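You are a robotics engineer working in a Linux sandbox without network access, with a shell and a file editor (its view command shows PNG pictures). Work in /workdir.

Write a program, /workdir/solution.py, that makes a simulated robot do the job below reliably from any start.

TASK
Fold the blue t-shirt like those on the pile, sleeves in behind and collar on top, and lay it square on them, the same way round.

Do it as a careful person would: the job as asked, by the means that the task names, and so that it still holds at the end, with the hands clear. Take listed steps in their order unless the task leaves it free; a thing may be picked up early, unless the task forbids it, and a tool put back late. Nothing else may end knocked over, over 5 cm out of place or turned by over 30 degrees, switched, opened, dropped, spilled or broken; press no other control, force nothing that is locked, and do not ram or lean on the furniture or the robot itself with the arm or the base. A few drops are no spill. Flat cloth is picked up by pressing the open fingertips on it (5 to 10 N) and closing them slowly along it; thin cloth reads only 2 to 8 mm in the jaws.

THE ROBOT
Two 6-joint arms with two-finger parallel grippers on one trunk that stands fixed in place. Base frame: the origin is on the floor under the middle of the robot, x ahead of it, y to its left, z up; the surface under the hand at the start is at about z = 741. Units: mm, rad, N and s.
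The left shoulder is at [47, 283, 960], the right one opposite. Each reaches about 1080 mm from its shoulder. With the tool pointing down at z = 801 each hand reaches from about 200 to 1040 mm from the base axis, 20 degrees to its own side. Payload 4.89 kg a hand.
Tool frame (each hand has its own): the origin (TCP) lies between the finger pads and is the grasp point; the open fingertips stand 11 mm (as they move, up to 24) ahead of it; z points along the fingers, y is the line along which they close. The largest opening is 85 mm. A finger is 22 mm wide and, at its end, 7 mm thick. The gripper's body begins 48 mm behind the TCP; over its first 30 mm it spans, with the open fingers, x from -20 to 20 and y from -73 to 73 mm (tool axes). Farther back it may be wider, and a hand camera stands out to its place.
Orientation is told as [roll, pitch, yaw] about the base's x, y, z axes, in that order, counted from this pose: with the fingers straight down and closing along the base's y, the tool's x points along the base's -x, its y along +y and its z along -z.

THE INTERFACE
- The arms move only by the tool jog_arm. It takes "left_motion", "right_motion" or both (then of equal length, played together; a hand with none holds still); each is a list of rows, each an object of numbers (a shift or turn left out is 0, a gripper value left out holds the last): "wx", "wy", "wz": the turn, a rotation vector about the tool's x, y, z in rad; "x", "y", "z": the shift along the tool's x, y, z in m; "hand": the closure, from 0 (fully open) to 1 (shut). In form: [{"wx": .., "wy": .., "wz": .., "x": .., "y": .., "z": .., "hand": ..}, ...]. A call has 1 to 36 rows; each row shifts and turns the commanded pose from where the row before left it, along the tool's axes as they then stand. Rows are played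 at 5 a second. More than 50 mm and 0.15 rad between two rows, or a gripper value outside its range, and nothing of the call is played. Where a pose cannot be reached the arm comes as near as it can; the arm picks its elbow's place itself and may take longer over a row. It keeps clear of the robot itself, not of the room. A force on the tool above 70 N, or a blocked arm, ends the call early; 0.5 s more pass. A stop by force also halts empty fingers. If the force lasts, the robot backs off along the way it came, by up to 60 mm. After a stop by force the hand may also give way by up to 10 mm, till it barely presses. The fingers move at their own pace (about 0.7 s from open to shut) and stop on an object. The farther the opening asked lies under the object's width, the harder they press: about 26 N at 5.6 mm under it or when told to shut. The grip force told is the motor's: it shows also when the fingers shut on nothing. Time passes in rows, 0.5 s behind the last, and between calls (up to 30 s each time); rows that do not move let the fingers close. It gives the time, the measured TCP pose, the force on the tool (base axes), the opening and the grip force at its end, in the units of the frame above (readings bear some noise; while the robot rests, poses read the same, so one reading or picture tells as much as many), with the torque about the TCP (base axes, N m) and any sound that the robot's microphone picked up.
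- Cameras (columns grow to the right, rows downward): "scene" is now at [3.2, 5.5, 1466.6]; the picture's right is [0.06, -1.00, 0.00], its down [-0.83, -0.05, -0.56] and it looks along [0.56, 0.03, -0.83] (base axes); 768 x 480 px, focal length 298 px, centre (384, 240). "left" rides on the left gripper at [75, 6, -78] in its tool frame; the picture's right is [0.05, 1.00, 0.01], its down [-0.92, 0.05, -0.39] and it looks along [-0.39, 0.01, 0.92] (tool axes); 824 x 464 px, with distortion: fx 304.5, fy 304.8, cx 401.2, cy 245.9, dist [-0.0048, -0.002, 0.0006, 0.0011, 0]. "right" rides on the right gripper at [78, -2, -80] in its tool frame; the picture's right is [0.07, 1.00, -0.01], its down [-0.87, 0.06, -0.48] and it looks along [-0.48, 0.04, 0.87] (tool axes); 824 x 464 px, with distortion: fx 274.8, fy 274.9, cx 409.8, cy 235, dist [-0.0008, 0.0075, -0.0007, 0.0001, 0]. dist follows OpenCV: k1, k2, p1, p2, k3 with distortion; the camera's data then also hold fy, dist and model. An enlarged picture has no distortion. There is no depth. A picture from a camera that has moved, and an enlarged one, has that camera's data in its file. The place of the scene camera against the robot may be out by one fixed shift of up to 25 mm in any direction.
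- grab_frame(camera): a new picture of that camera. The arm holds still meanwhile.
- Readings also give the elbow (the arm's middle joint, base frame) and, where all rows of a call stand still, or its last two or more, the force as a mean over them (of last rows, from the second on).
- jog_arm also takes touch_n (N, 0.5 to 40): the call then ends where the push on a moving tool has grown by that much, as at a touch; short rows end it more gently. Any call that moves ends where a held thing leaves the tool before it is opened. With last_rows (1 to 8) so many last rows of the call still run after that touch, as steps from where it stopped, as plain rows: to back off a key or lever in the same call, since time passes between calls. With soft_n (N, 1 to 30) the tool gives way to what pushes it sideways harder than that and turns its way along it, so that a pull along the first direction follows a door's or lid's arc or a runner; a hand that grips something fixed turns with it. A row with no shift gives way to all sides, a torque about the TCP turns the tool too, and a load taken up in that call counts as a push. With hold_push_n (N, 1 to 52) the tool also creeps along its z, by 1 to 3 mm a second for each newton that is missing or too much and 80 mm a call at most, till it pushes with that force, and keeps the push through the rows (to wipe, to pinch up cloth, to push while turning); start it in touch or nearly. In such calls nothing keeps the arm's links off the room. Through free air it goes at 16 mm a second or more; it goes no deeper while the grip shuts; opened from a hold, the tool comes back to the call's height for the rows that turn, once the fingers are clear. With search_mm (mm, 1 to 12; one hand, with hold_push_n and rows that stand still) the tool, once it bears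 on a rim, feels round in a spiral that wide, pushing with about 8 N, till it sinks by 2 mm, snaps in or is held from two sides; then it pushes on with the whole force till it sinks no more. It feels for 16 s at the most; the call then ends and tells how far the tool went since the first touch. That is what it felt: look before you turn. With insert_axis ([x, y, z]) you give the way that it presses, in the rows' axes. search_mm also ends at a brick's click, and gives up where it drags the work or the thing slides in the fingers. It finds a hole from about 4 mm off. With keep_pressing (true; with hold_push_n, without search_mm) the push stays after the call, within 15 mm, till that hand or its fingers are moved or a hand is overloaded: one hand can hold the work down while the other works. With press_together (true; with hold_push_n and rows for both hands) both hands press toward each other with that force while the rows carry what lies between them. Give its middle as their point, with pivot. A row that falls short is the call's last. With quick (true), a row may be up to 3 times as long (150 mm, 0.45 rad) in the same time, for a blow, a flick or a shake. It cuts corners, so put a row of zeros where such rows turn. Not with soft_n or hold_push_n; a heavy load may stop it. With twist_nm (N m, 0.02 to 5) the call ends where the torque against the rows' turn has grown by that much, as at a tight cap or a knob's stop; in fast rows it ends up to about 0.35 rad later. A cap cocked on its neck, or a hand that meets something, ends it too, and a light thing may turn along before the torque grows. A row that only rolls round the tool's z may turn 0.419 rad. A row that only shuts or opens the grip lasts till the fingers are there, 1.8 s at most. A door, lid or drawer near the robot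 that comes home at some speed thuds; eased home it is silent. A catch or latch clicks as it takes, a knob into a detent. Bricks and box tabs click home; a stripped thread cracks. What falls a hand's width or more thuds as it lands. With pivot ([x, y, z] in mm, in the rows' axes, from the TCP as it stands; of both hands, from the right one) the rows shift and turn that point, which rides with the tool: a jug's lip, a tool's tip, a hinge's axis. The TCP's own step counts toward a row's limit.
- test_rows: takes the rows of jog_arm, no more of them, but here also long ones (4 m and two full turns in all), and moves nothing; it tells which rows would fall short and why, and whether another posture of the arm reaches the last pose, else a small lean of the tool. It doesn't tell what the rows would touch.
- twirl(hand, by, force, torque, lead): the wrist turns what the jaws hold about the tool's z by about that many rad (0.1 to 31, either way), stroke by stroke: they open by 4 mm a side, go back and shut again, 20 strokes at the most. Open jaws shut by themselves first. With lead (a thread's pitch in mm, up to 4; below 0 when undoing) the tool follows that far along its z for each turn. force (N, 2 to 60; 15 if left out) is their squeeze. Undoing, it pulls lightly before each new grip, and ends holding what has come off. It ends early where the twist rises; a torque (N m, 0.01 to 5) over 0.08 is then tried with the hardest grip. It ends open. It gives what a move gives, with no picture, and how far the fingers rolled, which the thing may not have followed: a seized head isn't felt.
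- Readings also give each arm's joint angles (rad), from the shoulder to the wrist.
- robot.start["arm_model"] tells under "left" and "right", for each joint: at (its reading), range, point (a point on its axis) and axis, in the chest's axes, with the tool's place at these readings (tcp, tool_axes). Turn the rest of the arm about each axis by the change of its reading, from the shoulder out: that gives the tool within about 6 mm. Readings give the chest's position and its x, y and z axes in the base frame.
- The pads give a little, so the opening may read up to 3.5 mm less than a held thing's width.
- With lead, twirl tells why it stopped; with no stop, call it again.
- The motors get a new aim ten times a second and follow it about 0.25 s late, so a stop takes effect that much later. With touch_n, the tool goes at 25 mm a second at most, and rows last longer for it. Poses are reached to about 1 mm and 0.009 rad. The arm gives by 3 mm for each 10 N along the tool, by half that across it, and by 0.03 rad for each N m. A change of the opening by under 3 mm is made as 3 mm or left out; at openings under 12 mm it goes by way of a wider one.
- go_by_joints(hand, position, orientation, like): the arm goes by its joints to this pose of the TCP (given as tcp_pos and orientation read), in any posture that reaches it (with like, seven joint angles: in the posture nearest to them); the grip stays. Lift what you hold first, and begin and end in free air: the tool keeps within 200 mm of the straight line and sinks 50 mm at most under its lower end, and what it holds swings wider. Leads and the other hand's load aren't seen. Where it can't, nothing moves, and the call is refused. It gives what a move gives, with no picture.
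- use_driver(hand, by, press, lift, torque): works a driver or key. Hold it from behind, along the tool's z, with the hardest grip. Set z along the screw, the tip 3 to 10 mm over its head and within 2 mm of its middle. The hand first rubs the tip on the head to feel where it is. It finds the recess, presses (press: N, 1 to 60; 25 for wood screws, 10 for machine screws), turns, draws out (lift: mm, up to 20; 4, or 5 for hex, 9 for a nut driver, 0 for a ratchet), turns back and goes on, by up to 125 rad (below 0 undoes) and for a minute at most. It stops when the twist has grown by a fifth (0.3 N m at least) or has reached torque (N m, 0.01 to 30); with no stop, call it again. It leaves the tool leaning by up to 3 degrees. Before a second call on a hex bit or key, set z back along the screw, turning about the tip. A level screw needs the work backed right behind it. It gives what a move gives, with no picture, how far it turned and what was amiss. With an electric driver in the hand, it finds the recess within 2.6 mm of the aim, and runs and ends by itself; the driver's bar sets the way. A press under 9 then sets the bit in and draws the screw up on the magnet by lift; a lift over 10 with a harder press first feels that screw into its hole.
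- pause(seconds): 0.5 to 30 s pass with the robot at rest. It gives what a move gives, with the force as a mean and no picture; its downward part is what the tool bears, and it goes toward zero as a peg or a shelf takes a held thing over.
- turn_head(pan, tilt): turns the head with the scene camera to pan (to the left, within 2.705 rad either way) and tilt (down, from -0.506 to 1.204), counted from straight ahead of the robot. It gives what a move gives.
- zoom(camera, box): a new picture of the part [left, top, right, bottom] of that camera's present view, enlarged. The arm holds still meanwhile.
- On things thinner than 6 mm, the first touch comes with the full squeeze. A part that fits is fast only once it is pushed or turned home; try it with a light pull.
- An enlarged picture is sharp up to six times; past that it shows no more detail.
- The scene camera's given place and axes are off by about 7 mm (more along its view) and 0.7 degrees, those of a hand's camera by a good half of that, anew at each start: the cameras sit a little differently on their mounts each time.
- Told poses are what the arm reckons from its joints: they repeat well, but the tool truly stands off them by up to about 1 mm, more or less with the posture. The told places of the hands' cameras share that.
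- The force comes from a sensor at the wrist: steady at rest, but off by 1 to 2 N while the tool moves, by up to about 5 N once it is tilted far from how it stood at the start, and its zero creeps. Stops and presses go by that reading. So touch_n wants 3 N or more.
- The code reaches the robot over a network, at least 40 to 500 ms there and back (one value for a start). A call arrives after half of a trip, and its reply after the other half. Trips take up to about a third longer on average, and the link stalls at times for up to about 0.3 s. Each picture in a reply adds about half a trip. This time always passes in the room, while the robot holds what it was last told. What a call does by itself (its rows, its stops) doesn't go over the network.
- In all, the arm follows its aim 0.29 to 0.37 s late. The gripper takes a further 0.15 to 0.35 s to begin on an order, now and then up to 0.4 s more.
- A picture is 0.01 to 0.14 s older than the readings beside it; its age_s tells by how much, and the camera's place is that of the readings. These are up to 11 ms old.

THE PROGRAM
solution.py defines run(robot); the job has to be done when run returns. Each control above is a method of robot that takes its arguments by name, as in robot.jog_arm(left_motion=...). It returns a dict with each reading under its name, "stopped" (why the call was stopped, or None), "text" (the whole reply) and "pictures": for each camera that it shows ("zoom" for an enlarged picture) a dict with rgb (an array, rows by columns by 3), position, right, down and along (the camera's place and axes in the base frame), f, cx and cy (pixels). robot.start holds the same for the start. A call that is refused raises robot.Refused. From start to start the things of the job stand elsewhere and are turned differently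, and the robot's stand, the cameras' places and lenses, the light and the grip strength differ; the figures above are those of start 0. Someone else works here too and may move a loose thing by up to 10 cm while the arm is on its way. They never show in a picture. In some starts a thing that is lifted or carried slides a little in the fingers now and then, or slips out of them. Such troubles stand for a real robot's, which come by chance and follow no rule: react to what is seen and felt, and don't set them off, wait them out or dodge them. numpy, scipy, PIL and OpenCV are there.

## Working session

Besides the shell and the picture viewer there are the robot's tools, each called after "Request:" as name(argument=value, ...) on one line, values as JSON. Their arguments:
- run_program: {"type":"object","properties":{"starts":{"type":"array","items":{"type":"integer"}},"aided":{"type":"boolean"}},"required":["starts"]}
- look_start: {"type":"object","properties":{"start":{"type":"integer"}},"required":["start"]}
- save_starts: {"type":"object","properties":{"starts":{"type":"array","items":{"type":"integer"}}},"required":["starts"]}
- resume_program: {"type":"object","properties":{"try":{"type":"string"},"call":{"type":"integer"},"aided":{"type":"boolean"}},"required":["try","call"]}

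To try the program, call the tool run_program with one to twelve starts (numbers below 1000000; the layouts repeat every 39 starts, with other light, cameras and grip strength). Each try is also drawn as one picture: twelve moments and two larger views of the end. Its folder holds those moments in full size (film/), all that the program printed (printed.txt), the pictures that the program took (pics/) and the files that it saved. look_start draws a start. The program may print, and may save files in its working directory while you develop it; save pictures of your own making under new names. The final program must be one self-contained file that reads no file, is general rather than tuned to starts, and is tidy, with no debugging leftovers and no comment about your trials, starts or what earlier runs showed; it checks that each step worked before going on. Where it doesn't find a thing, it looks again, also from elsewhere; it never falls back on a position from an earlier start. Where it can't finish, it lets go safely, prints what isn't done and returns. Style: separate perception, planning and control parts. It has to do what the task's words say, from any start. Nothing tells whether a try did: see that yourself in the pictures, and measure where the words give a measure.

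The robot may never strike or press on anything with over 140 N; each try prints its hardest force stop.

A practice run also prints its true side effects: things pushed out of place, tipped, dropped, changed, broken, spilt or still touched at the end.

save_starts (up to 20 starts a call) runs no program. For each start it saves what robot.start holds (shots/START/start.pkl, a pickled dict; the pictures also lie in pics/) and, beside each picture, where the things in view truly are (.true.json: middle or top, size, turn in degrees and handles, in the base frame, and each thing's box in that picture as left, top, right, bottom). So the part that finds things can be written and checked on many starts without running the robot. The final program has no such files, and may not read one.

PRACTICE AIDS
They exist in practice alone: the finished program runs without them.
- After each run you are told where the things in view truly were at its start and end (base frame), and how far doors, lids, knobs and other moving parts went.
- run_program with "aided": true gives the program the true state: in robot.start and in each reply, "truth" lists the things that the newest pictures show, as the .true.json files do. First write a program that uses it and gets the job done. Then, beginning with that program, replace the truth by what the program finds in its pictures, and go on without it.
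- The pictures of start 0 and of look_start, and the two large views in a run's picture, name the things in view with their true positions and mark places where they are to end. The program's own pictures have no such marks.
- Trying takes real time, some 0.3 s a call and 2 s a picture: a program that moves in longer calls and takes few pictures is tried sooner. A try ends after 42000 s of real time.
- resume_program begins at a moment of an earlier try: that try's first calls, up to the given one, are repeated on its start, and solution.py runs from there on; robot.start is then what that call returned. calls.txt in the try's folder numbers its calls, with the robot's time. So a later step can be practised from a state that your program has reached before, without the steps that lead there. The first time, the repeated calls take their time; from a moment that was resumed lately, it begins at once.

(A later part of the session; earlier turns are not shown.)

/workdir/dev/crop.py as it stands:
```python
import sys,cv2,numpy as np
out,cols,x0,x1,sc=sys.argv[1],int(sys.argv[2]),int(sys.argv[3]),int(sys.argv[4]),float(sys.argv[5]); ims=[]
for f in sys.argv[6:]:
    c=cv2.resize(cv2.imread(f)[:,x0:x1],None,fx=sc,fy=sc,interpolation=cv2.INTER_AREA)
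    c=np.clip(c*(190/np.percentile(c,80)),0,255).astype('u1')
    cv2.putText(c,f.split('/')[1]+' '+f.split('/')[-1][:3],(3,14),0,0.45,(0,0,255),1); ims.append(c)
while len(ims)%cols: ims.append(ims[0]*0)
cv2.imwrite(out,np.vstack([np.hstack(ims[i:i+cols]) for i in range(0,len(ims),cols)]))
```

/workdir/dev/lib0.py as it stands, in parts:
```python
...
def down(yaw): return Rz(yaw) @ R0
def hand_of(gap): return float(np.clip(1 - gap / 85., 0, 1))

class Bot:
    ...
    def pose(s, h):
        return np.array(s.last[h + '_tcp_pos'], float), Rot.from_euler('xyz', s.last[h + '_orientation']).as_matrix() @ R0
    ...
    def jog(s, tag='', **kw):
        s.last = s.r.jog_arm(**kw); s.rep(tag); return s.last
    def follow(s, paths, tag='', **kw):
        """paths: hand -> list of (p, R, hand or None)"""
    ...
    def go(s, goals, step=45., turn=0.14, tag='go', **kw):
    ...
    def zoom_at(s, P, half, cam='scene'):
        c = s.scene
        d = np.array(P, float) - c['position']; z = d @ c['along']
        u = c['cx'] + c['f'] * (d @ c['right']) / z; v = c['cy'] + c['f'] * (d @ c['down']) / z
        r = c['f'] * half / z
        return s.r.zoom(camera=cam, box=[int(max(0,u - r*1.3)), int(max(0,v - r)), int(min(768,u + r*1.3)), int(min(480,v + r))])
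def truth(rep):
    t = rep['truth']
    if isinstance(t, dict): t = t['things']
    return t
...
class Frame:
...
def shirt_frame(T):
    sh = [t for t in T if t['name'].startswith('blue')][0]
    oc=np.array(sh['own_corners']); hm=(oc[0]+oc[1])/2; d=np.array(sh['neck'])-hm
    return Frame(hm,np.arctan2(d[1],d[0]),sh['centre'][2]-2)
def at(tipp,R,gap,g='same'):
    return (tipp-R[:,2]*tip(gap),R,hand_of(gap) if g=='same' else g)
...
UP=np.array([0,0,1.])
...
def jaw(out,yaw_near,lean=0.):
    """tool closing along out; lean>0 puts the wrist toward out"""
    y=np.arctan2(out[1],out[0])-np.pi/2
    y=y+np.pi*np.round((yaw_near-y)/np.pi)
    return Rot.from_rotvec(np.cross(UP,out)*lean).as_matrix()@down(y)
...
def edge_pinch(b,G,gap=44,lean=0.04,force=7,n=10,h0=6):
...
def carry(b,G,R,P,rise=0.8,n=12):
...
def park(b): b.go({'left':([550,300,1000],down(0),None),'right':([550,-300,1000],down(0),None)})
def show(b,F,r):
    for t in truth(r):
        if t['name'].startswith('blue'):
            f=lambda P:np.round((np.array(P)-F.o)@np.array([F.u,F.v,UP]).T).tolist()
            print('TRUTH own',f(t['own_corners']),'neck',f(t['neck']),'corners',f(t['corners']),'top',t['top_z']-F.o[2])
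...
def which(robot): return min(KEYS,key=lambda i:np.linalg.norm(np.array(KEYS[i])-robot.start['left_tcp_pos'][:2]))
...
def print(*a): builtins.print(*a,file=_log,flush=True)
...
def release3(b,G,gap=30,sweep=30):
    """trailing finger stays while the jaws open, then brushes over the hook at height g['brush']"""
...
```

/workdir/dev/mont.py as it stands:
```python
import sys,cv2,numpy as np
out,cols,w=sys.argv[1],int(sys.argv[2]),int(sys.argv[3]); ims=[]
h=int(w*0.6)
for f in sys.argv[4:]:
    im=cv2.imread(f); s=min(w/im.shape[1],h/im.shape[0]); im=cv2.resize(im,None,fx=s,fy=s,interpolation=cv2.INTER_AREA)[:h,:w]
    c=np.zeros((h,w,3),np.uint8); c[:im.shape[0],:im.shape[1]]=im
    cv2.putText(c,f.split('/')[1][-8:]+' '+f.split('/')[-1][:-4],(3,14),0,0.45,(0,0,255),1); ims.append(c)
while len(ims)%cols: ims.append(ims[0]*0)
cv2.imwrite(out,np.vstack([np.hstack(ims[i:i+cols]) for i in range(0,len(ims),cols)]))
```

View /workdir/pics/a.png

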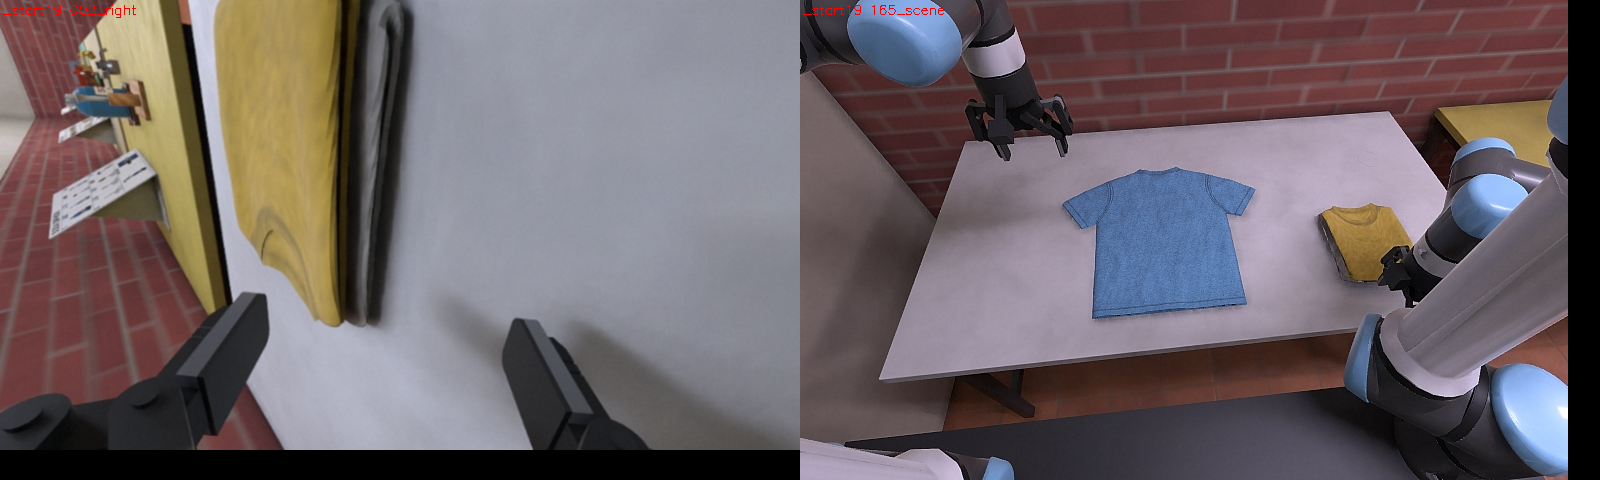

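```bash
cd /workdir; cat >> dev/lib0.py <<'EOF'
def blue(b): return [t for t in truth(b.last) if t['name'].startswith('blue')][0]
def pile_frame(T):
    p=max([t for t in T if t['name'].startswith('folded')], key=lambda t: t['top_z']); c=np.array(p['corners'])
    i=int(np.argmin(np.linalg.norm((c-np.roll(c,-1,0))[:,:2],axis=1))); c=np.roll(c,-i,0)
    a=(c[0]+c[1])/2; d=(c[2]+c[3])/2-a
    return Frame(a,np.arctan2(d[1],d[0]),p['top_z']-2)
def side_folds(b,F):
    for s,far,near in ((1,'left','right'),(-1,'right','left')):
        oc=np.array(blue(b)['own_corners']); oc[:,2]=F.o[2]
        hem=max(oc[:2],key=lambda p:s*p@F.v); tp=max(oc[2:],key=lambda p:s*p@F.v)
        p=tp-(F.v*s*np.cos(.2)+F.u*np.sin(.2))*30
        q=hem+F.u*22-F.v*s*27
        mir=lambda p,vf:p-2*F.v*((p-F.o)@F.v-s*vf-2)
        ex=0 if s==1 else 7
        G={far:dict(p=p,out=F.v*s,yaw=F.a,to=mir(p,96)+UP*(16+ex),tilt=0,brush=10+ex),
           near:dict(p=q,out=F.v*s,yaw=F.a,to=mir(q,89)+UP*16,tilt=0,brush=10)}
        R,P=edge_pinch(b,G,gap=37,n=7)
        carry(b,G,R,P,n=10)
        release3(b,G,gap=26)
        park(b)
        b.last['truth']=truth(b.zoom_at(F.P(220,0,0),220)); show(b,F,b.last)
def half_fold(b,F,vg=66,bite=32,rise=.7,h=30,brush=22,tilt=0):
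    G={hd:dict(p=F.P(bite,vg*s),out=-F.u,yaw=F.a-s*np.pi/2,to=F.P(424-bite,vg*s,h),tilt=tilt,brush=brush) for hd,s in (('left',1),('right',-1))}
    R,P=edge_pinch(b,G,gap=bite+10,lean=0.08,h0=9,n=7)
    carry(b,G,R,P,rise=rise,n=16)
    release3(b,G,gap=26)
    park(b)
    b.last['truth']=truth(b.zoom_at(F.P(320,0,0),170)); show(b,F,b.last)
def by_outer(p,out,R,gap):
    y=R[:,1]*np.sign(R[:,1]@out)
    return at(p-y*gap/2,R,gap)
EOF
cat > dev/e7.py <<'EOF'
V={19:dict(tilt=.8,adv=5,gap=50,end=0,half=dict()),
   7:dict(tilt=0,end=0,half=dict(vg=60)),
   5:dict(tilt=.5,adv=3,gap=50,end=.3,half=dict(rise=.9)),
   11:dict(tilt=.9,adv=25,gap=50,end=.6,half=dict(rise=.5)),
   14:dict(tilt=.9,adv=25,gap=50,end=.6,hold=1,half=dict(vg=74)),
   18:dict(tilt=.3,adv=0,gap=50,end=0,half=dict(bite=26)),
}
def run(robot):
    b = Bot(robot); b.scene = robot.start['pictures']['scene']
    F = shirt_frame(truth(robot.start)); v=V[which(robot)]; print(v)
    PF=pile_frame(truth(robot.start))
    side_folds(b,F)
    half_fold(b,F,**v['half'])
    oc=np.array(blue(b)['own_corners']); uf=((oc[0]+oc[1])/2-F.o)@F.u/2+7
    turn=(PF.a-F.a)%(2*np.pi)-np.pi
    yaw=F.a-np.sign(turn)*np.pi/2
    print('uf',uf,'turn',turn)
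    if v['tilt']==0:
        edge_pinch(b,{'right':dict(p=F.P(uf+30,0),out=-F.u,yaw=yaw)},gap=42,lean=.15,h0=22,n=7)
    else:
        R=jaw(-F.u,yaw,v['tilt']); hh=7*np.sin(v['tilt'])+2
        g={'right':by_outer(F.P(uf-15,0,50),-F.u,R,v['gap'])}
        if v.get('hold'): g['left']=at(F.P(uf+110,0,50),down(F.a-1.57),0)
        b.go(g)
        g={'right':by_outer(F.P(uf-15,0,hh),-F.u,R,v['gap'])}
        if v.get('hold'): g['left']=at(F.P(uf+110,0,10),down(F.a-1.57),0)
        b.go(g,step=15)
        b.go({'right':by_outer(F.P(uf+v['adv'],0,hh),-F.u,R,v['gap'])},step=8)
        robot.grab_frame(camera='right')
        b.follow({'right':[by_outer(F.P(uf+v['adv'],0,hh+1),-F.u,R,x) [:2]+(hand_of(max(0,x-8)),) for x in list(np.linspace(v['gap'],0,9))+[0]]},'close')
    show(b,F,b.last)
    robot.grab_frame(camera='right')
    L=205
    path=[at(F.P(uf+L*(1-np.cos(t))*.8+8,0,10+(L+60)*np.sin(t)),jaw(-F.u,yaw,v['tilt']*np.cos(t)),0) for t in np.linspace(0,np.pi/2,12)[1:]]
    b.follow({'right':path},'lift'); show(b,F,b.last)
    b.zoom_at(F.P(uf+L*.8,0,170),220)
    top=path[-1][0]-UP*24
    goal=PF.P(225,0,0); goal[2]=top[2]
    n=24
    b.follow({'right':[at(top+(goal-top)*k/n,down(yaw+turn*k/n),0) for k in range(1,n+1)]},'carry')
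    b.zoom_at(goal-UP*110,220)
    y2=yaw+turn
    path=[at(PF.P(225,0,L+5),down(y2),0)]
    path+=[at(PF.P(212-(202)*np.sin(t),0,22+(L-40)*np.cos(t)),jaw(-PF.u,y2,v['end']*np.sin(t)),0) for t in np.linspace(-.05,np.pi/2,14)]
    b.follow({'right':path},'lay')
    robot.grab_frame(camera='right')
    release3(b,{'right':dict(p=PF.o,to=PF.o-PF.u,brush=22)},gap=30,sweep=25)
    b.go({'right':(PF.P(100,0,220),b.pose('right')[1],0)})
    b.go({'right':(PF.P(100,0,220),down(0),0)})
    r=robot.grab_frame(camera='right'); show(b,PF,r)
    b.go({'right':([700,-450,1050],down(0),0)})
    b.zoom_at(PF.P(110,0,0),170)
EOF
cat dev/lib0.py dev/e7.py > solution.py
```

```text
(no output)
```

Request:
run_program(starts=[19,7,5,11,14,18], aided=true)

```text
start 19: the program ran to its end; ended at 94 s after 42 calls; force stops 0; side effects: none; picture: runs/009_start19/film.png
truly, at the start (base frame, mm): blue t-shirt middle [596.0, 2.0, 749.0], its own corners (two of the hem, then the upper outer ends) [[364.0, -164.0, 748.0], [364.0, 169.0, 749.0], [711.0, 254.0, 749.0], [709.0, -250.0, 749.0]], the middle of its top edge [798.0, 2.0, 748.0], 100% lying open; folded t-shirt middle [490.0, -485.0, 776.0]; folded t-shirt middle [496.0, -478.0, 757.0]
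truly, at the end (base frame, mm): blue t-shirt middle [452.0, -487.0, 801.0], its own corners (two of the hem, then the upper outer ends) [[556.0, -453.0, 791.0], [559.0, -532.0, 801.0], [470.0, -430.0, 801.0], [464.0, -549.0, 803.0]], the middle of its top edge [560.0, -489.0, 792.0], 23% lying open; folded t-shirt middle [490.0, -485.0, 776.0]; folded t-shirt middle [496.0, -478.0, 756.0]

start 7: the program ran to its end; ended at 96 s after 41 calls; force stops 0; side effects: none; picture: runs/009_start7/film.png
truly, at the start (base frame, mm): blue t-shirt middle [608.0, 49.0, 740.0], its own corners (two of the hem, then the upper outer ends) [[392.0, -138.0, 739.0], [362.0, 194.0, 740.0], [699.0, 311.0, 740.0], [745.0, -192.0, 740.0]], the middle of its top edge [810.0, 68.0, 739.0], 100% lying open; folded t-shirt middle [521.0, -420.0, 767.0]; folded t-shirt middle [527.0, -414.0, 748.0]
truly, at the end (base frame, mm): blue t-shirt middle [509.0, -419.0, 799.0], its own corners (two of the hem, then the upper outer ends) [[575.0, -388.0, 778.0], [571.0, -446.0, 778.0], [547.0, -360.0, 806.0], [541.0, -479.0, 799.0]], the middle of its top edge [608.0, -438.0, 793.0], 22% lying open; folded t-shirt middle [521.0, -420.0, 767.0]; folded t-shirt middle [527.0, -414.0, 747.0]

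start 5: the program ran to its end; ended at 82 s after 42 calls; force stops 0; side effects: none; picture: runs/009_start5/film.png
truly, at the start (base frame, mm): blue t-shirt middle [605.0, 47.0, 743.0], its own corners (two of the hem, then the upper outer ends) [[385.0, -136.0, 743.0], [362.0, 196.0, 743.0], [701.0, 307.0, 744.0], [737.0, -197.0, 744.0]], the middle of its top edge [807.0, 61.0, 742.0], 100% lying open; folded t-shirt middle [514.0, -296.0, 771.0]; folded t-shirt middle [521.0, -291.0, 751.0]
truly, at the end (base frame, mm): blue t-shirt middle [474.0, -291.0, 796.0], its own corners (two of the hem, then the upper outer ends) [[603.0, -258.0, 791.0], [563.0, -345.0, 792.0], [508.0, -251.0, 805.0], [448.0, -347.0, 791.0]], the middle of its top edge [574.0, -329.0, 783.0], 24% lying open; folded t-shirt middle [514.0, -296.0, 770.0]; folded t-shirt middle [521.0, -291.0, 751.0]

start 11: the program ran to its end; ended at 99 s after 42 calls; force stops 0; side effects: none; picture: runs/009_start11/film.png
truly, at the start (base frame, mm): blue t-shirt middle [594.0, 64.0, 752.0], its own corners (two of the hem, then the upper outer ends) [[370.0, -112.0, 752.0], [356.0, 221.0, 752.0], [699.0, 321.0, 753.0], [719.0, -183.0, 753.0]], the middle of its top edge [797.0, 72.0, 752.0], 100% lying open; folded t-shirt middle [537.0, -325.0, 780.0]; folded t-shirt middle [546.0, -325.0, 760.0]
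truly, at the end (base frame, mm): blue t-shirt middle [505.0, -286.0, 803.0], its own corners (two of the hem, then the upper outer ends) [[601.0, -336.0, 799.0], [535.0, -387.0, 797.0], [568.0, -263.0, 804.0], [470.0, -334.0, 799.0]], the middle of its top edge [583.0, -377.0, 792.0], 26% lying open; folded t-shirt middle [537.0, -325.0, 779.0]; folded t-shirt middle [546.0, -325.0, 760.0]

start 14: the program ran to its end; ended at 89 s after 42 calls; force stops 0; side effects: kid tee is still touched; picture: runs/009_start14/film.png
truly, at the start (base frame, mm): blue t-shirt middle [655.0, -29.0, 743.0], its own corners (two of the hem, then the upper outer ends) [[437.0, -214.0, 742.0], [410.0, 118.0, 743.0], [749.0, 231.0, 743.0], [789.0, -272.0, 743.0]], the middle of its top edge [857.0, -13.0, 742.0], 100% lying open; folded t-shirt middle [530.0, -409.0, 770.0]; folded t-shirt middle [537.0, -412.0, 750.0]
truly, at the end (base frame, mm): blue t-shirt middle [662.0, -63.0, 754.0], its own corners (two of the hem, then the upper outer ends) [[782.0, -42.0, 742.0], [761.0, 5.0, 742.0], [685.0, -121.0, 745.0], [649.0, -6.0, 751.0]], the middle of its top edge [747.0, -25.0, 742.0], 26% lying open; folded t-shirt middle [530.0, -409.0, 770.0]; folded t-shirt middle [537.0, -412.0, 750.0]

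start 18: the program ran to its end; ended at 88 s after 42 calls; force stops 0; side effects: none; picture: runs/009_start18/film.png
truly, at the start (base frame, mm): blue t-shirt middle [576.0, 121.0, 737.0], its own corners (two of the hem, then the upper outer ends) [[352.0, -55.0, 737.0], [337.0, 277.0, 737.0], [679.0, 378.0, 738.0], [702.0, -126.0, 738.0]], the middle of its top edge [778.0, 130.0, 737.0], 100% lying open; folded t-shirt middle [521.0, -335.0, 765.0]; folded t-shirt middle [522.0, -327.0, 745.0]
truly, at the end (base frame, mm): blue t-shirt middle [495.0, -358.0, 788.0], its own corners (two of the hem, then the upper outer ends) [[505.0, -220.0, 764.0], [579.0, -343.0, 787.0], [501.0, -290.0, 792.0], [565.0, -372.0, 787.0]], the middle of its top edge [589.0, -297.0, 777.0], 30% lying open; folded t-shirt middle [521.0, -335.0, 764.0]; folded t-shirt middle [522.0, -327.0, 744.0]
```

```bash
cd /workdir; for s in 19 7 5 11 14 18; do echo "== $s $(head -1 runs/009_start$s/log.txt)"; grep -E '^(close|arc|lift|carry|lay)' runs/009_start$s/log.txt | sed -E 's/ +t=.*\| l .*gap ([0-9.]+).*\| r .*gap ([0-9.]+) gf [0-9.]+/ \1 \2/; s/None//' | tr '\n' ';'; echo; grep TRUTH runs/009_start$s/log.txt | sed -n '3p;$p' | sed 's/\.0//g'; grep uf runs/009_start$s/log.txt; done; python3 dev/crop.py pics/a.png 6 160 610 0.7 $(for k in 3 4 5 6; do for s in 19 7 5 11 14 18; do ls runs/009_start$s/pics/*zoom.png | sed -n ${k}p; done; done)
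```

```text
== 19 {'tilt': 0.8, 'adv': 5, 'gap': 50, 'end': 0, 'half': {}}
close 2.4 2.0 ;arc 2.4 2.0 ;close 2.0 3.6 ;arc 2.0 3.6 ;close 3.2 4.8 ;arc 3.2 4.8 ;close 26.0 5.2 ;lift 26.0 4.8 ;carry 26.0 4.4 ;lay 26.0 4.4 ;
TRUTH own [[442, -4, 2], [447, 33, 1], [326, -53, 13], [335, 62, 13]] neck [425, -4, 1] corners [[239, 84, 5], [237, -78, 23], [448, -58, 13], [445, 83, 10]] top 42
TRUTH own [[180, 33, 6], [183, -46, 16], [94, 55, 16], [88, -64, 18]] neck [184, -3, 7] corners [[-12, 73, 25], [-10, -76, 3], [187, -79, 15], [175, 80, 13]] top 41
uf 229.24178799605917 turn 3.1353374548816415
== 7 {'tilt': 0, 'end': 0, 'half': {'vg': 60}}
close 3.5 3.2 ;arc 3.5 2.7 ;close 2.4 2.7 ;arc 2.4 2.7 ;close 6.8 6.5 ;arc 6.8 6.5 ;close 25.9 3.5 ;lift 25.9 3.5 ;carry 25.9 3.2 ;lay 25.9 3.2 ;
TRUTH own [[458, -22, 1], [459, 20, 1], [341, -50, 14], [342, 63, 12]] neck [433, 0, 1] corners [[246, 88, 7], [249, -87, 8], [459, -79, 17], [455, 85, 12]] top 37
TRUTH own [[167, 34, 2], [164, -24, 2], [139, 62, 30], [134, -57, 23]] neck [201, -16, 17] corners [[16, 63, 13], [15, -70, 13], [208, -52, 11], [202, 78, 19]] top 57
uf 236.168000925372 turn 3.04453711351354
== 5 {'tilt': 0.5, 'adv': 3, 'gap': 50, 'end': 0.3, 'half': {'rise': 0.9}}
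close 3.1 2.0 ;arc 3.1 2.0 ;close 2.0 2.8 ;arc 2.0 2.8 ;close 6.4 3.6 ;arc 6.4 3.6 ;close 26.3 3.9 ;lift 26.3 3.6 ;carry 26.3 3.6 ;lay 26.3 3.1 ;
TRUTH own [[449, -27, 2], [445, 18, 1], [332, -49, 13], [335, 54, 14]] neck [427, 2, 1] corners [[237, 84, 19], [239, -89, 19], [446, -73, 7], [450, 72, 18]] top 38
TRUTH own [[194, 58, 11], [174, -36, 12], [100, 44, 25], [63, -63, 11]] neck [181, -18, 3] corners [[-20, -79, -12], [183, -75, 12], [184, 74, 3], [2, 87, 12]] top 43
uf 230.41275813144952 turn 2.846510521048576
== 11 {'tilt': 0.9, 'adv': 25, 'gap': 50, 'end': 0.6, 'half': {'rise': 0.5}}
close 3.1 2.1 ;arc 3.1 2.1 ;close 2.7 4.0 ;arc 2.7 4.0 ;close 4.4 6.3 ;arc 4.4 6.3 ;close 26.5 4.8 ;lift 26.5 4.4 ;carry 26.5 4.0 ;lay 26.5 4.0 ;
TRUTH own [[441, -14, 2], [442, 28, 2], [331, -62, 11], [338, 52, 11]] neck [422, -1, 2] corners [[227, 83, 15], [224, -84, 13], [439, -76, 15], [441, 85, 14]] top 34
TRUTH own [[165, 42, 10], [161, -41, 8], [88, 64, 15], [79, -56, 10]] neck [185, 2, 3] corners [[-29, -78, 3], [186, -76, 6], [189, 72, 15], [-26, 77, 5]] top 38
uf 227.81451220332175 turn 2.236476354144936
== 14 {'tilt': 0.9, 'adv': 25, 'gap': 50, 'end': 0.6, 'hold': 1, 'half': {'vg': 74}}
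close 4.1 3.0 ;arc 4.1 3.0 ;close 3.3 4.1 ;arc 3.3 4.1 ;close 4.8 5.9 ;arc 4.8 5.9 ;close 0.0 8.1 ;lift 0.0 7.0 ;carry 0.0 7.0 ;lay 0.0 0.0 stopped in row 5 (right hand): the held thing left the tool; the commanded pose is now the measured one;
TRUTH own [[441, -25, 1], [442, 26, 1], [332, -60, 11], [333, 56, 11]] neck [423, 1, 1] corners [[224, 83, 14], [237, -91, 28], [440, -87, 18], [440, 88, 13]] top 40
TRUTH own [[-152, 358, -37], [-203, 354, -37], [-108, 241, -34], [-229, 244, -28]] neck [-179, 331, -37] corners [[-245, 146, -16], [-77, 159, -15], [-91, 357, -23], [-265, 343, -28]] top 8
uf 227.73500835033738 turn 1.8197957963775409
== 18 {'tilt': 0.3, 'adv': 0, 'gap': 50, 'end': 0, 'half': {'bite': 26}}
close 4.3 2.4 ;arc 4.3 2.4 ;close 2.7 4.3 ;arc 2.7 4.3 ;close 5.1 4.9 ;arc 5.1 4.9 ;close 25.9 4.3 ;lift 25.9 4.3 ;carry 25.9 3.5 ;lay 25.9 3.5 ;
TRUTH own [[437, -13, 4], [437, 25, 4], [334, -59, 12], [343, 54, 12]] neck [429, 5, 2] corners [[232, -83, 24], [441, -75, 18], [435, 85, 15], [222, 81, 18]] top 38
TRUTH own [[166, 105, -9], [158, -39, 14], [124, 49, 19], [130, -55, 14]] neck [192, -6, 4] corners [[-14, 75, 21], [-25, -84, 9], [194, -95, 9], [171, 114, -3]] top 42
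uf 225.58801236410557 turn -2.5843783492517636
```

View /workdir/pics/a.png

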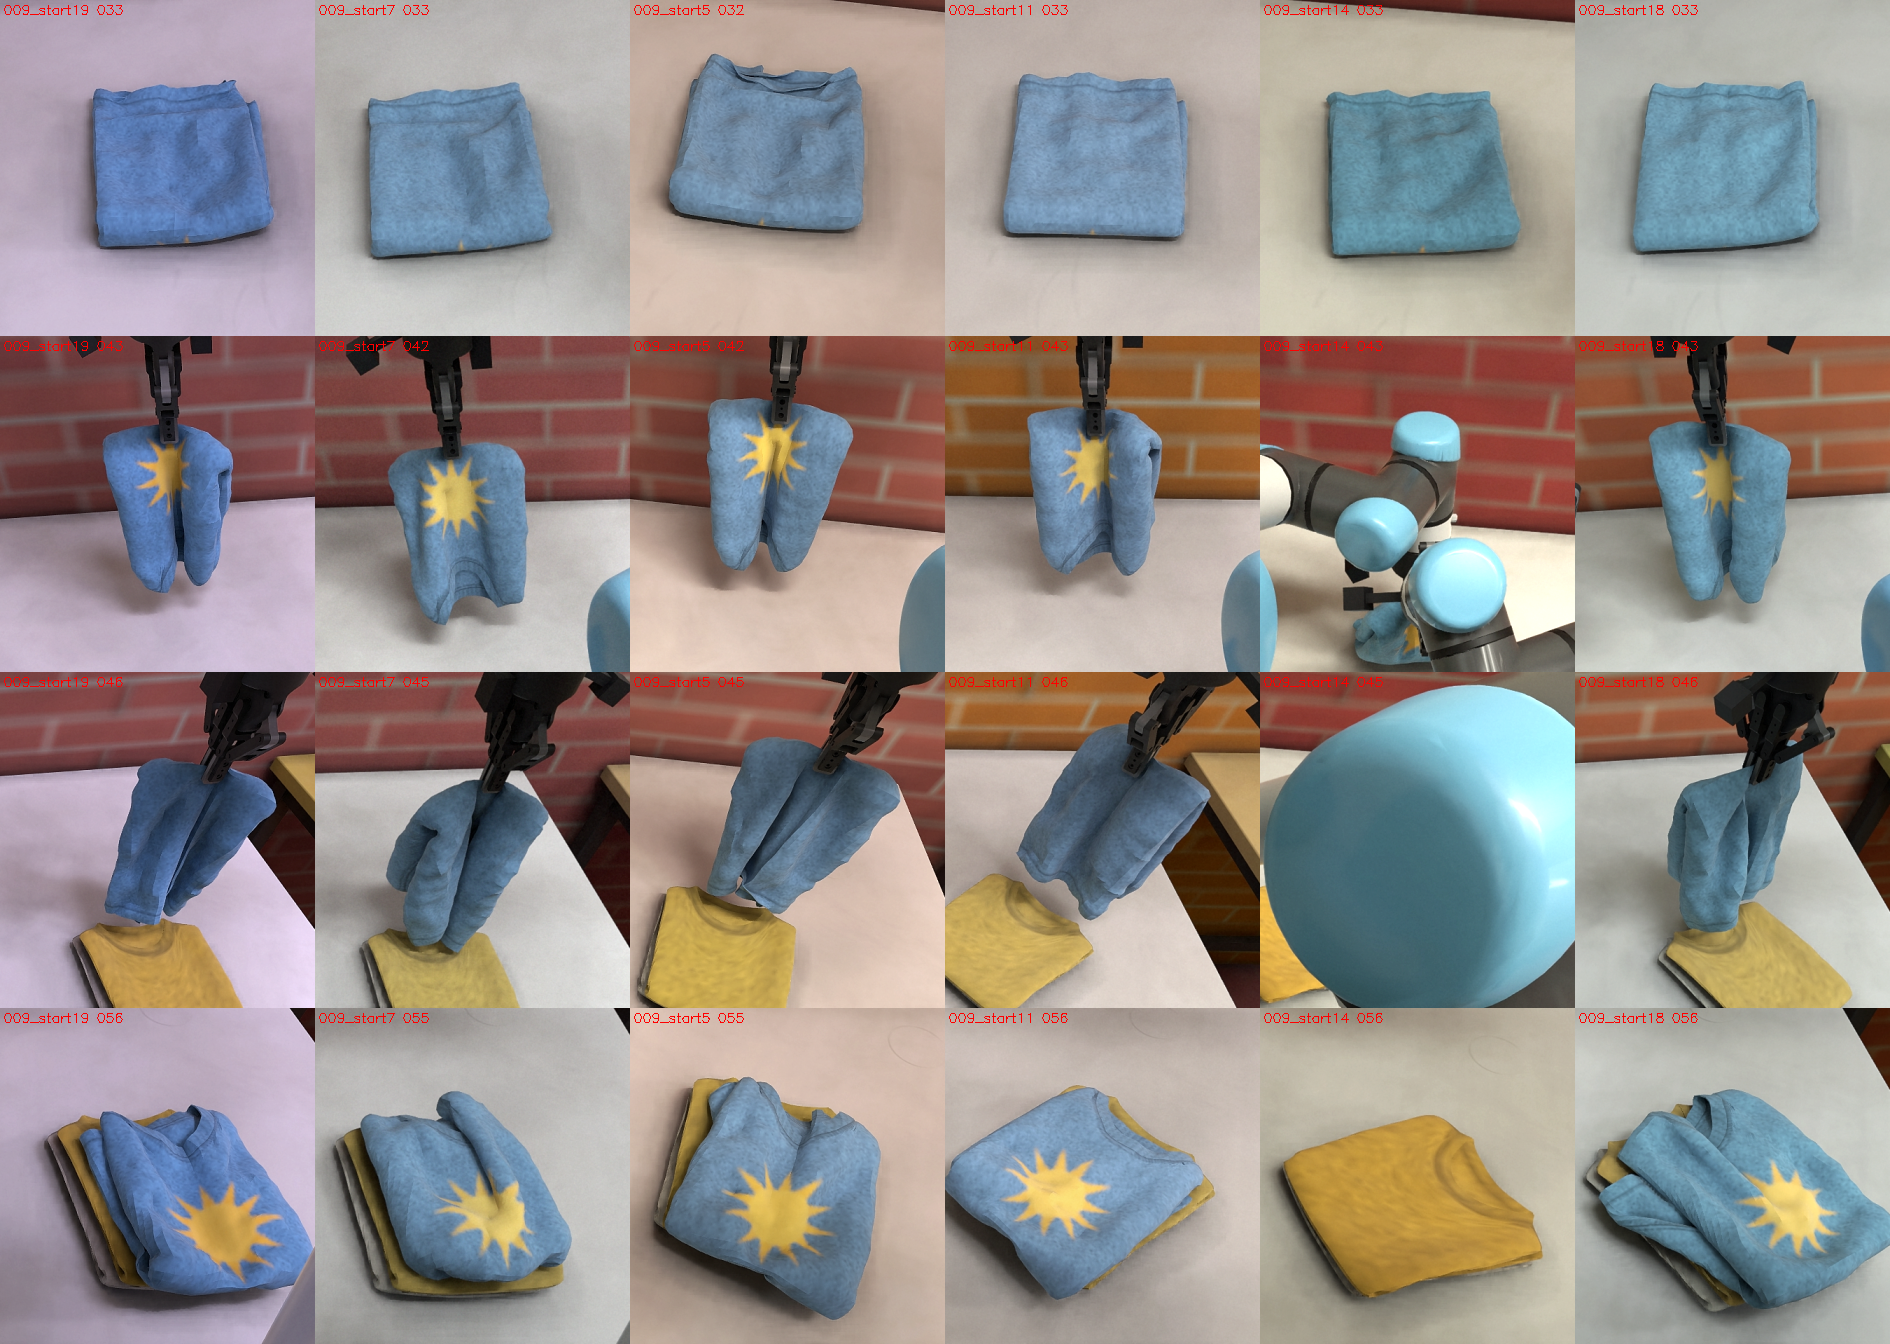

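```bash
cd /workdir; for s in 11 14; do grep -A7 '^uf' runs/009_start$s/log.txt | cut -c1-220 | sed 's/\.0,/,/g'; done; python3 dev/mont.py pics/a.png 3 600 $(ls runs/009_start11/pics/*right.png | sed -n '2,5p') $(ls runs/009_start14/pics/*right.png | sed -n '2,3p'); sed -n '22,28p' runs/009_start11/calls.txt
```

```text
uf 227.81451220332175 turn 2.236476354144936
go         t=64.0 rt=627 | l [549.9, 300.2, 1000.5] [0, 0.002, 0.0] F[0.5, -0.2, -0.6] gap 26.5 gf 0.1 | r [575.3, 62.4, 830.7] [0.894, -0.004, -1.531] F[-0.8, 0.6, 2.1] gap 50.4 gf 0.2 None
go         t=65.8 rt=628 | l [549.8, 300.1, 1000.6] [0, 0.002, 0.0] F[0.4, 0, -0.6] gap 26.5 gf 0.1 | r [575.2, 63, 789.3] [0.902, -0.003, -1.527] F[-0.7, 1, 1.3] gap 50.4 gf 0.0 None
go         t=68.0 rt=647 | l [549.9, 300.1, 1000.6] [0, 0.002, 0.0] F[0.7, -0.3, -0.6] gap 26.5 gf 0.1 | r [615.4, 64.5, 789.6] [0.901, 0.003, -1.529] F[-1, 0.5, 1.6] gap 50.4 gf 0.2 None
close      t=71.8 rt=716 | l [549.8, 300.1, 1000.6] [0, 0.002, 0.0] F[0.3, -0.3, -0.8] gap 26.5 gf 0.0 | r [597, 64, 774.9] [0.906, -0.002, -1.534] F[-0.3, 0.5, 5.0] gap 4.8 gf 21.9 None
TRUTH own [[436, -16, 2.0], [434, 23, 6.0], [335, -62, 12.0], [343, 52, 11.0]] neck [428, -2, 2.0] corners [[228, 77, 17.0], [228, -76, 6.0], [421, -92, 8.0], [428, 80, 4.0]] top 37.0
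lift       t=76.0 rt=793 | l [550, 300.2, 1000.5] [0, 0.002, 0.0] F[0.1, 0.2, -0.6] gap 26.5 gf 0.1 | r [764.2, 71.1, 1046.5] [-0.002, 0.002, -1.532] F[-0.2, 0.1, -0.7] gap 4.4 gf 18.8 None
TRUTH own [[428, -10, 86.0], [407, 26, 86.0], [379, -53, 182.0], [388, 50, 176.0]] neck [396, 2, 80.0] corners [[354, -63, 239.0], [444, -67, 102.0], [437, 77, 103.0], [369, 77, 165.0]
uf 227.73500835033738 turn 1.8197957963775409
go         t=62.8 rt=623 | l [758.8, -21.7, 815.1] [-0.008, 0, -1.489] F[-0.3, 1.3, -0.2] gap 0.0 gf 36.5 | r [634.7, -31.9, 822.1] [0.897, -0.002, -1.489] F[0.1, -1.5, 1.9] gap 50.0 gf 0.0 None
go         t=64.5 rt=635 | l [760.5, -20.4, 775.2] [0, -0.002, -1.489] F[-0.5, 1, 1.5] gap 0.0 gf 36.4 | r [635.5, -31, 780.4] [0.899, -0.005, -1.487] F[0.4, -0.9, 1.7] gap 50.0 gf 0.0 None
go         t=66.5 rt=673 | l [760.3, -20.5, 775.3] [0.002, -0.002, -1.489] F[-0.1, 1.2, 1.4] gap 0.0 gf 36.6 | r [675, -27.5, 780.5] [0.897, 0.004, -1.487] F[-0.5, -0.9, 1.4] gap 50.3 gf 0.0 None
close      t=70.1 rt=751 | l [760.1, -20.5, 775.2] [0, -0.002, -1.489] F[-1.4, 0.9, 1.4] gap 0.0 gf 36.0 | r [657.5, -28.8, 765.1] [0.911, 0, -1.496] F[2.5, -0.6, 3.8] gap 8.1 gf 9.5 None
TRUTH own [[436, -25, 1.0], [436, 26, 2.0], [328, -60, 12.0], [327, 55, 14.0]] neck [418, 0, 1.0] corners [[221, 73, 5.0], [231, -82, 25.0], [434, -80, 28.0], [434, 86, 20.0]] top 36.0
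lift       t=72.4 rt=805 | l [760.3, -20.6, 775.5] [-0.002, -0.002, -1.489] F[-0.7, 1.1, 2.1] gap 0.0 gf 36.4 | r [664.2, -29.1, 899.5] [0.768, -0.002, -1.489] F[0.2, -0.6, -1.8] gap 7.0 gf 6.2 None
TRUTH own [[362, -26, 1.0], [359, 26, 1.0], [272, -63, 59.0], [276, 54, 61.0]] neck [343, 0, 1.0] corners [[205, 57, 139.0], [211, -71, 131.0], [365, -84, 12.0], [357, 88, 9.0]] top 16
22 56.2 s jog_arm
23 59.6 s jog_arm
24 60.1 s zoom
25 64.0 s jog_arm
26 65.8 s jog_arm
27 68.0 s jog_arm
28 68.5 s grab_frame
```

View /workdir/pics/a.png

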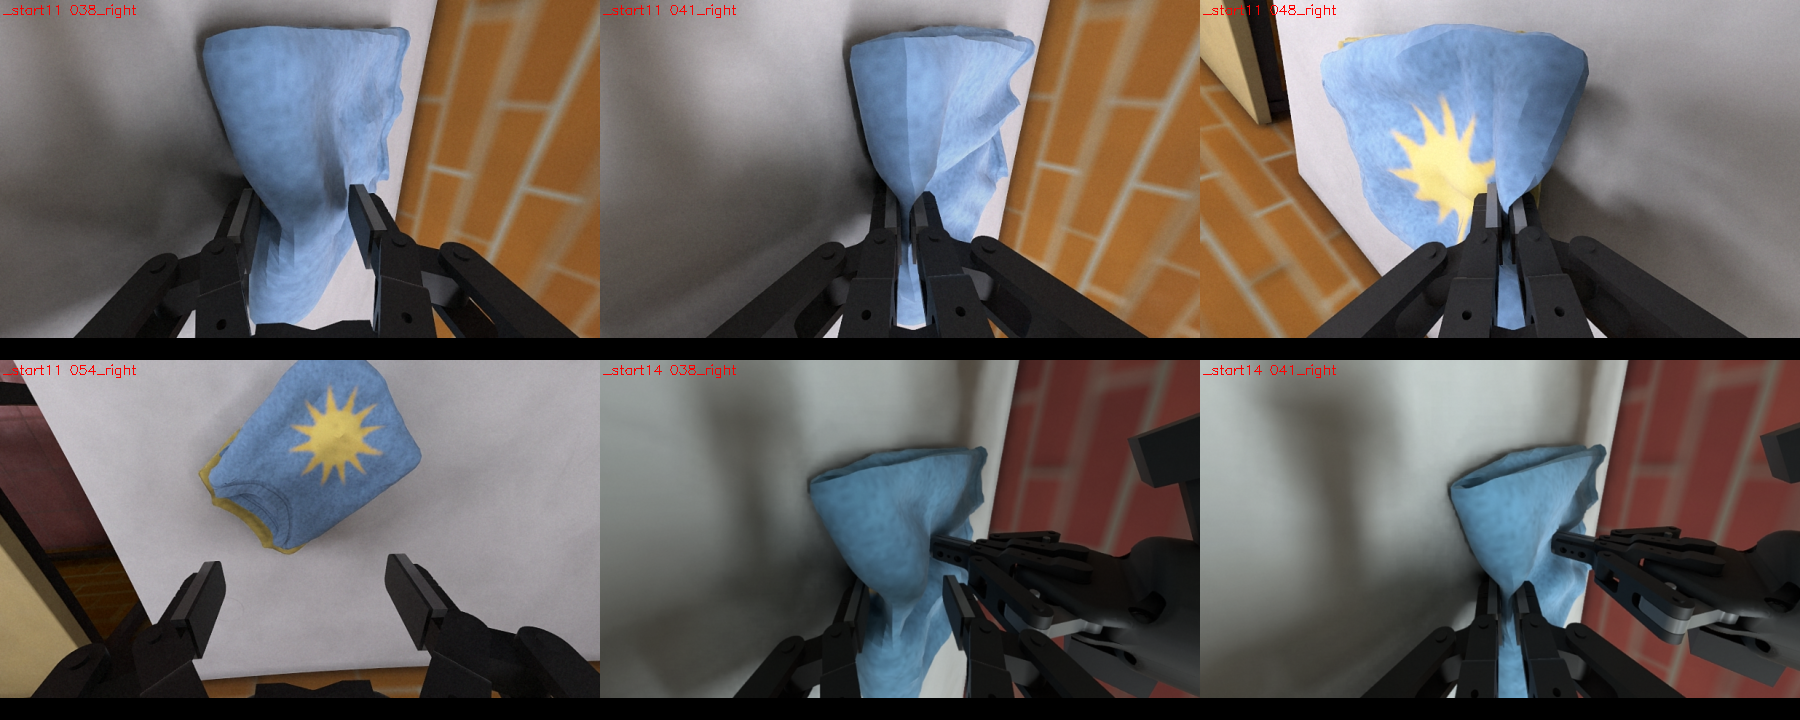

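```bash
cd /workdir; sed -i 's/def side_folds(b,F):/def side_folds(b,F,vs=96,vh=89):/; s/mir(p,96)/mir(p,vs)/; s/mir(q,89)/mir(q,vh)/; s/def half_fold(b,F,vg=66,/def half_fold(b,F,ue=424,vg=66,/; s/to=F.P(424-bite/to=F.P(ue-bite/' dev/lib0.py
cat >> dev/lib0.py <<'EOF'
def scoop(b,h,p,out,yaw,tilt,adv,gap=50,other={},other2={},back=15):
    R=jaw(out,yaw,tilt); hh=7*np.sin(tilt)+2
    b.go({h:by_outer(p+out*back+UP*50,out,R,gap),**other})
    b.go({h:by_outer(p+out*back+UP*hh,out,R,gap),**other2},step=15)
    q=p-out*adv+UP*hh
    b.go({h:by_outer(q,out,R,gap)},step=12)
    return q,R
def shut(b,h,q,out,R,gap,rise=0):
    b.follow({h:[by_outer(q+UP*(1+rise*(1-x/gap)),out,R,x)[:2]+(hand_of(max(0,x-8)),) for x in list(np.linspace(gap,0,6))+[0]]},'close')
EOF
cat > dev/e8.py <<'EOF'
V={19:dict(mode='self',adv=30,end=0,air=0,drag=70,vh=82),
   11:dict(mode='deep',adv=55,end=.6,air=0,drag=0,vh=82),
   7:dict(mode='deep',adv=55,end=.3,air=1.1,drag=0,vh=82),
   5:dict(mode='self',adv=30,end=.3,air=1.1,drag=0,vh=76),
   14:dict(mode='hold',adv=35,end=.6,air=0,drag=70,vh=76),
   18:dict(mode='deep',adv=55,end=0,air=0,drag=70,vh=76),
}
def run(robot):
    b = Bot(robot); b.scene = robot.start['pictures']['scene']
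    F = shirt_frame(truth(robot.start)); v=V[which(robot)]; print(v)
    PF=pile_frame(truth(robot.start))
    side_folds(b,F,95,v['vh'])
    half_fold(b,F,ue=405,vg=v['vh']-20,bite=28,rise=.55)
    oc=np.array(blue(b)['own_corners']); uf=((oc[0]+oc[1])/2-F.o)@F.u/2+2
    turn=(PF.a-F.a)%(2*np.pi)-np.pi
    yaw=F.a-np.sign(turn)*np.pi/2
    if v['mode']=='deep':
        yaw=F.a+np.pi/2; turn=(PF.a-F.a+np.pi)%(2*np.pi)-2*np.pi
    print('uf',uf,'turn',turn)
    tilt=.9; depth=15
    if v['mode']=='self':
        q,R=scoop(b,'right',F.P(uf,0),-F.u,yaw,tilt,v['adv']); shut(b,'right',q,-F.u,R,50)
    elif v['mode']=='hold':
        hi=at(F.P(uf+110,0,50),down(F.a-1.57),0)
        q,R=scoop(b,'right',F.P(uf,0),-F.u,yaw,tilt,v['adv'],other={'left':hi},other2={'left':at(F.P(uf+110,0,9),down(F.a-1.57),0)}); shut(b,'right',q,-F.u,R,50)
        b.follow({'left':[hi,(np.array([550,330,950]),hi[1],0.5)]})
    else:
        out=-F.u*np.cos(.6)+F.v*np.sin(.6)
        q,R=scoop(b,'left',F.P(uf,64),out,F.a-1.57-.6,.9,28,other={'right':by_outer(F.P(uf-50,-60,80),-F.u,jaw(-F.u,yaw,1.0),60)}); shut(b,'left',q,out,R,50)
        b.go({'left':at(q+UP*45+out*10,R,0)},step=15)
        tilt=1.0; depth=50
        q2,R2=scoop(b,'right',F.P(uf,0),-F.u,yaw,tilt,v['adv'],gap=60,back=30)
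        robot.grab_frame(camera='right')
        shut(b,'right',q2,-F.u,R2,60,rise=15)
        b.jog('open',left_motion=[{'hand':hand_of(40),'z':-1e-4},{},{}])
        p,R=b.pose('left')
        b.follow({'left':[(p-R[:,2]*30,R,None),(p-R[:,2]*70,R,None),(p+F.v*200+UP*60,R,None)]})
    show(b,F,b.last)
    robot.grab_frame(camera='right')
    L=225-depth
    p,R=b.pose('right'); p0=p+R[:,2]*24
    path=[at(p0+F.u*L*(1-np.cos(t))*.7+UP*(L+55)*np.sin(t),jaw(-F.u,yaw,tilt*np.cos(t)),0) for t in np.linspace(0,np.pi/2,10)[1:]]
    b.follow({'right':path},'lift'); show(b,F,b.last)
    top=path[-1][0]-UP*24
    b.zoom_at(top-UP*90,190)
    goal=PF.P(215+v['drag']-v['air']*25,0,0); goal[2]=top[2]
    n=24
    b.follow({'right':[at(top+(goal-top)*k/n,down(yaw+turn*k/n),0) for k in range(1,n+1)]},'carry')
    y2=yaw+turn
    if v['air']: b.go({'right':at(goal,jaw(-PF.u,y2,v['air']),0)})
    b.zoom_at(goal-UP*90,190); show(b,PF,b.last)
    u0=(goal-PF.o)@PF.u; u1=depth+15
    tl=lambda t:v['air']+(v['end']-v['air'])*np.sin(t)**2
    if v['drag']:
        path=[at(PF.P(u0,0,L-25),down(y2),0)]
        path+=[at(PF.P(u0+(u1-u0)*f,0,(L-25)+(25-L+25)*f),jaw(-PF.u,y2,v['end']*f),0) for f in np.linspace(0,1,14)[1:]]
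    else:
        path=[at(PF.P(u0+10,0,L+5),jaw(-PF.u,y2,tl(0)),0)]
        path+=[at(PF.P(u0+(u1-u0)*np.sin(t),0,25+(L-45)*np.cos(t)),jaw(-PF.u,y2,tl(t)),0) for t in np.linspace(-.05,np.pi/2,14)]
    b.follow({'right':path},'lay')
    robot.grab_frame(camera='right')
    release3(b,{'right':dict(p=PF.o,to=PF.o-PF.u,brush=35)},gap=30,sweep=depth+10)
    b.go({'right':(PF.P(100,0,220),b.pose('right')[1],0)})
    b.go({'right':(PF.P(100,0,220),down(y2),0)})
    r=robot.grab_frame(camera='right'); show(b,PF,r)
    b.go({'right':([700,-450,1050],down(y2),0)})
    b.zoom_at(PF.P(110,0,0),170)
EOF
cat dev/lib0.py dev/e8.py > solution.py
cat > dev/sum2.sh <<'EOF'
r=$1; shift
for s in "$@"; do f=runs/${r}_start$s/log.txt; echo "== $s $(head -1 $f)"; grep -E '^(close|arc|lift|carry|lay)' $f | sed -E 's/ +t=.*\| l .*gap ([0-9.]+).*\| r .*gap ([0-9.]+) gf [0-9.]+/ \1 \2/; s/None//' | grep -v '^arc' | tr '\n' ';'; echo; grep TRUTH $f | sed -n '3p;$p' | sed 's/\.0//g'; grep -v 'None$' $f | grep -E '^[a-z]+ +t=' | sed -E 's/\|.*gf [0-9.]+//'; done
EOF
```

```text
(no output)
```

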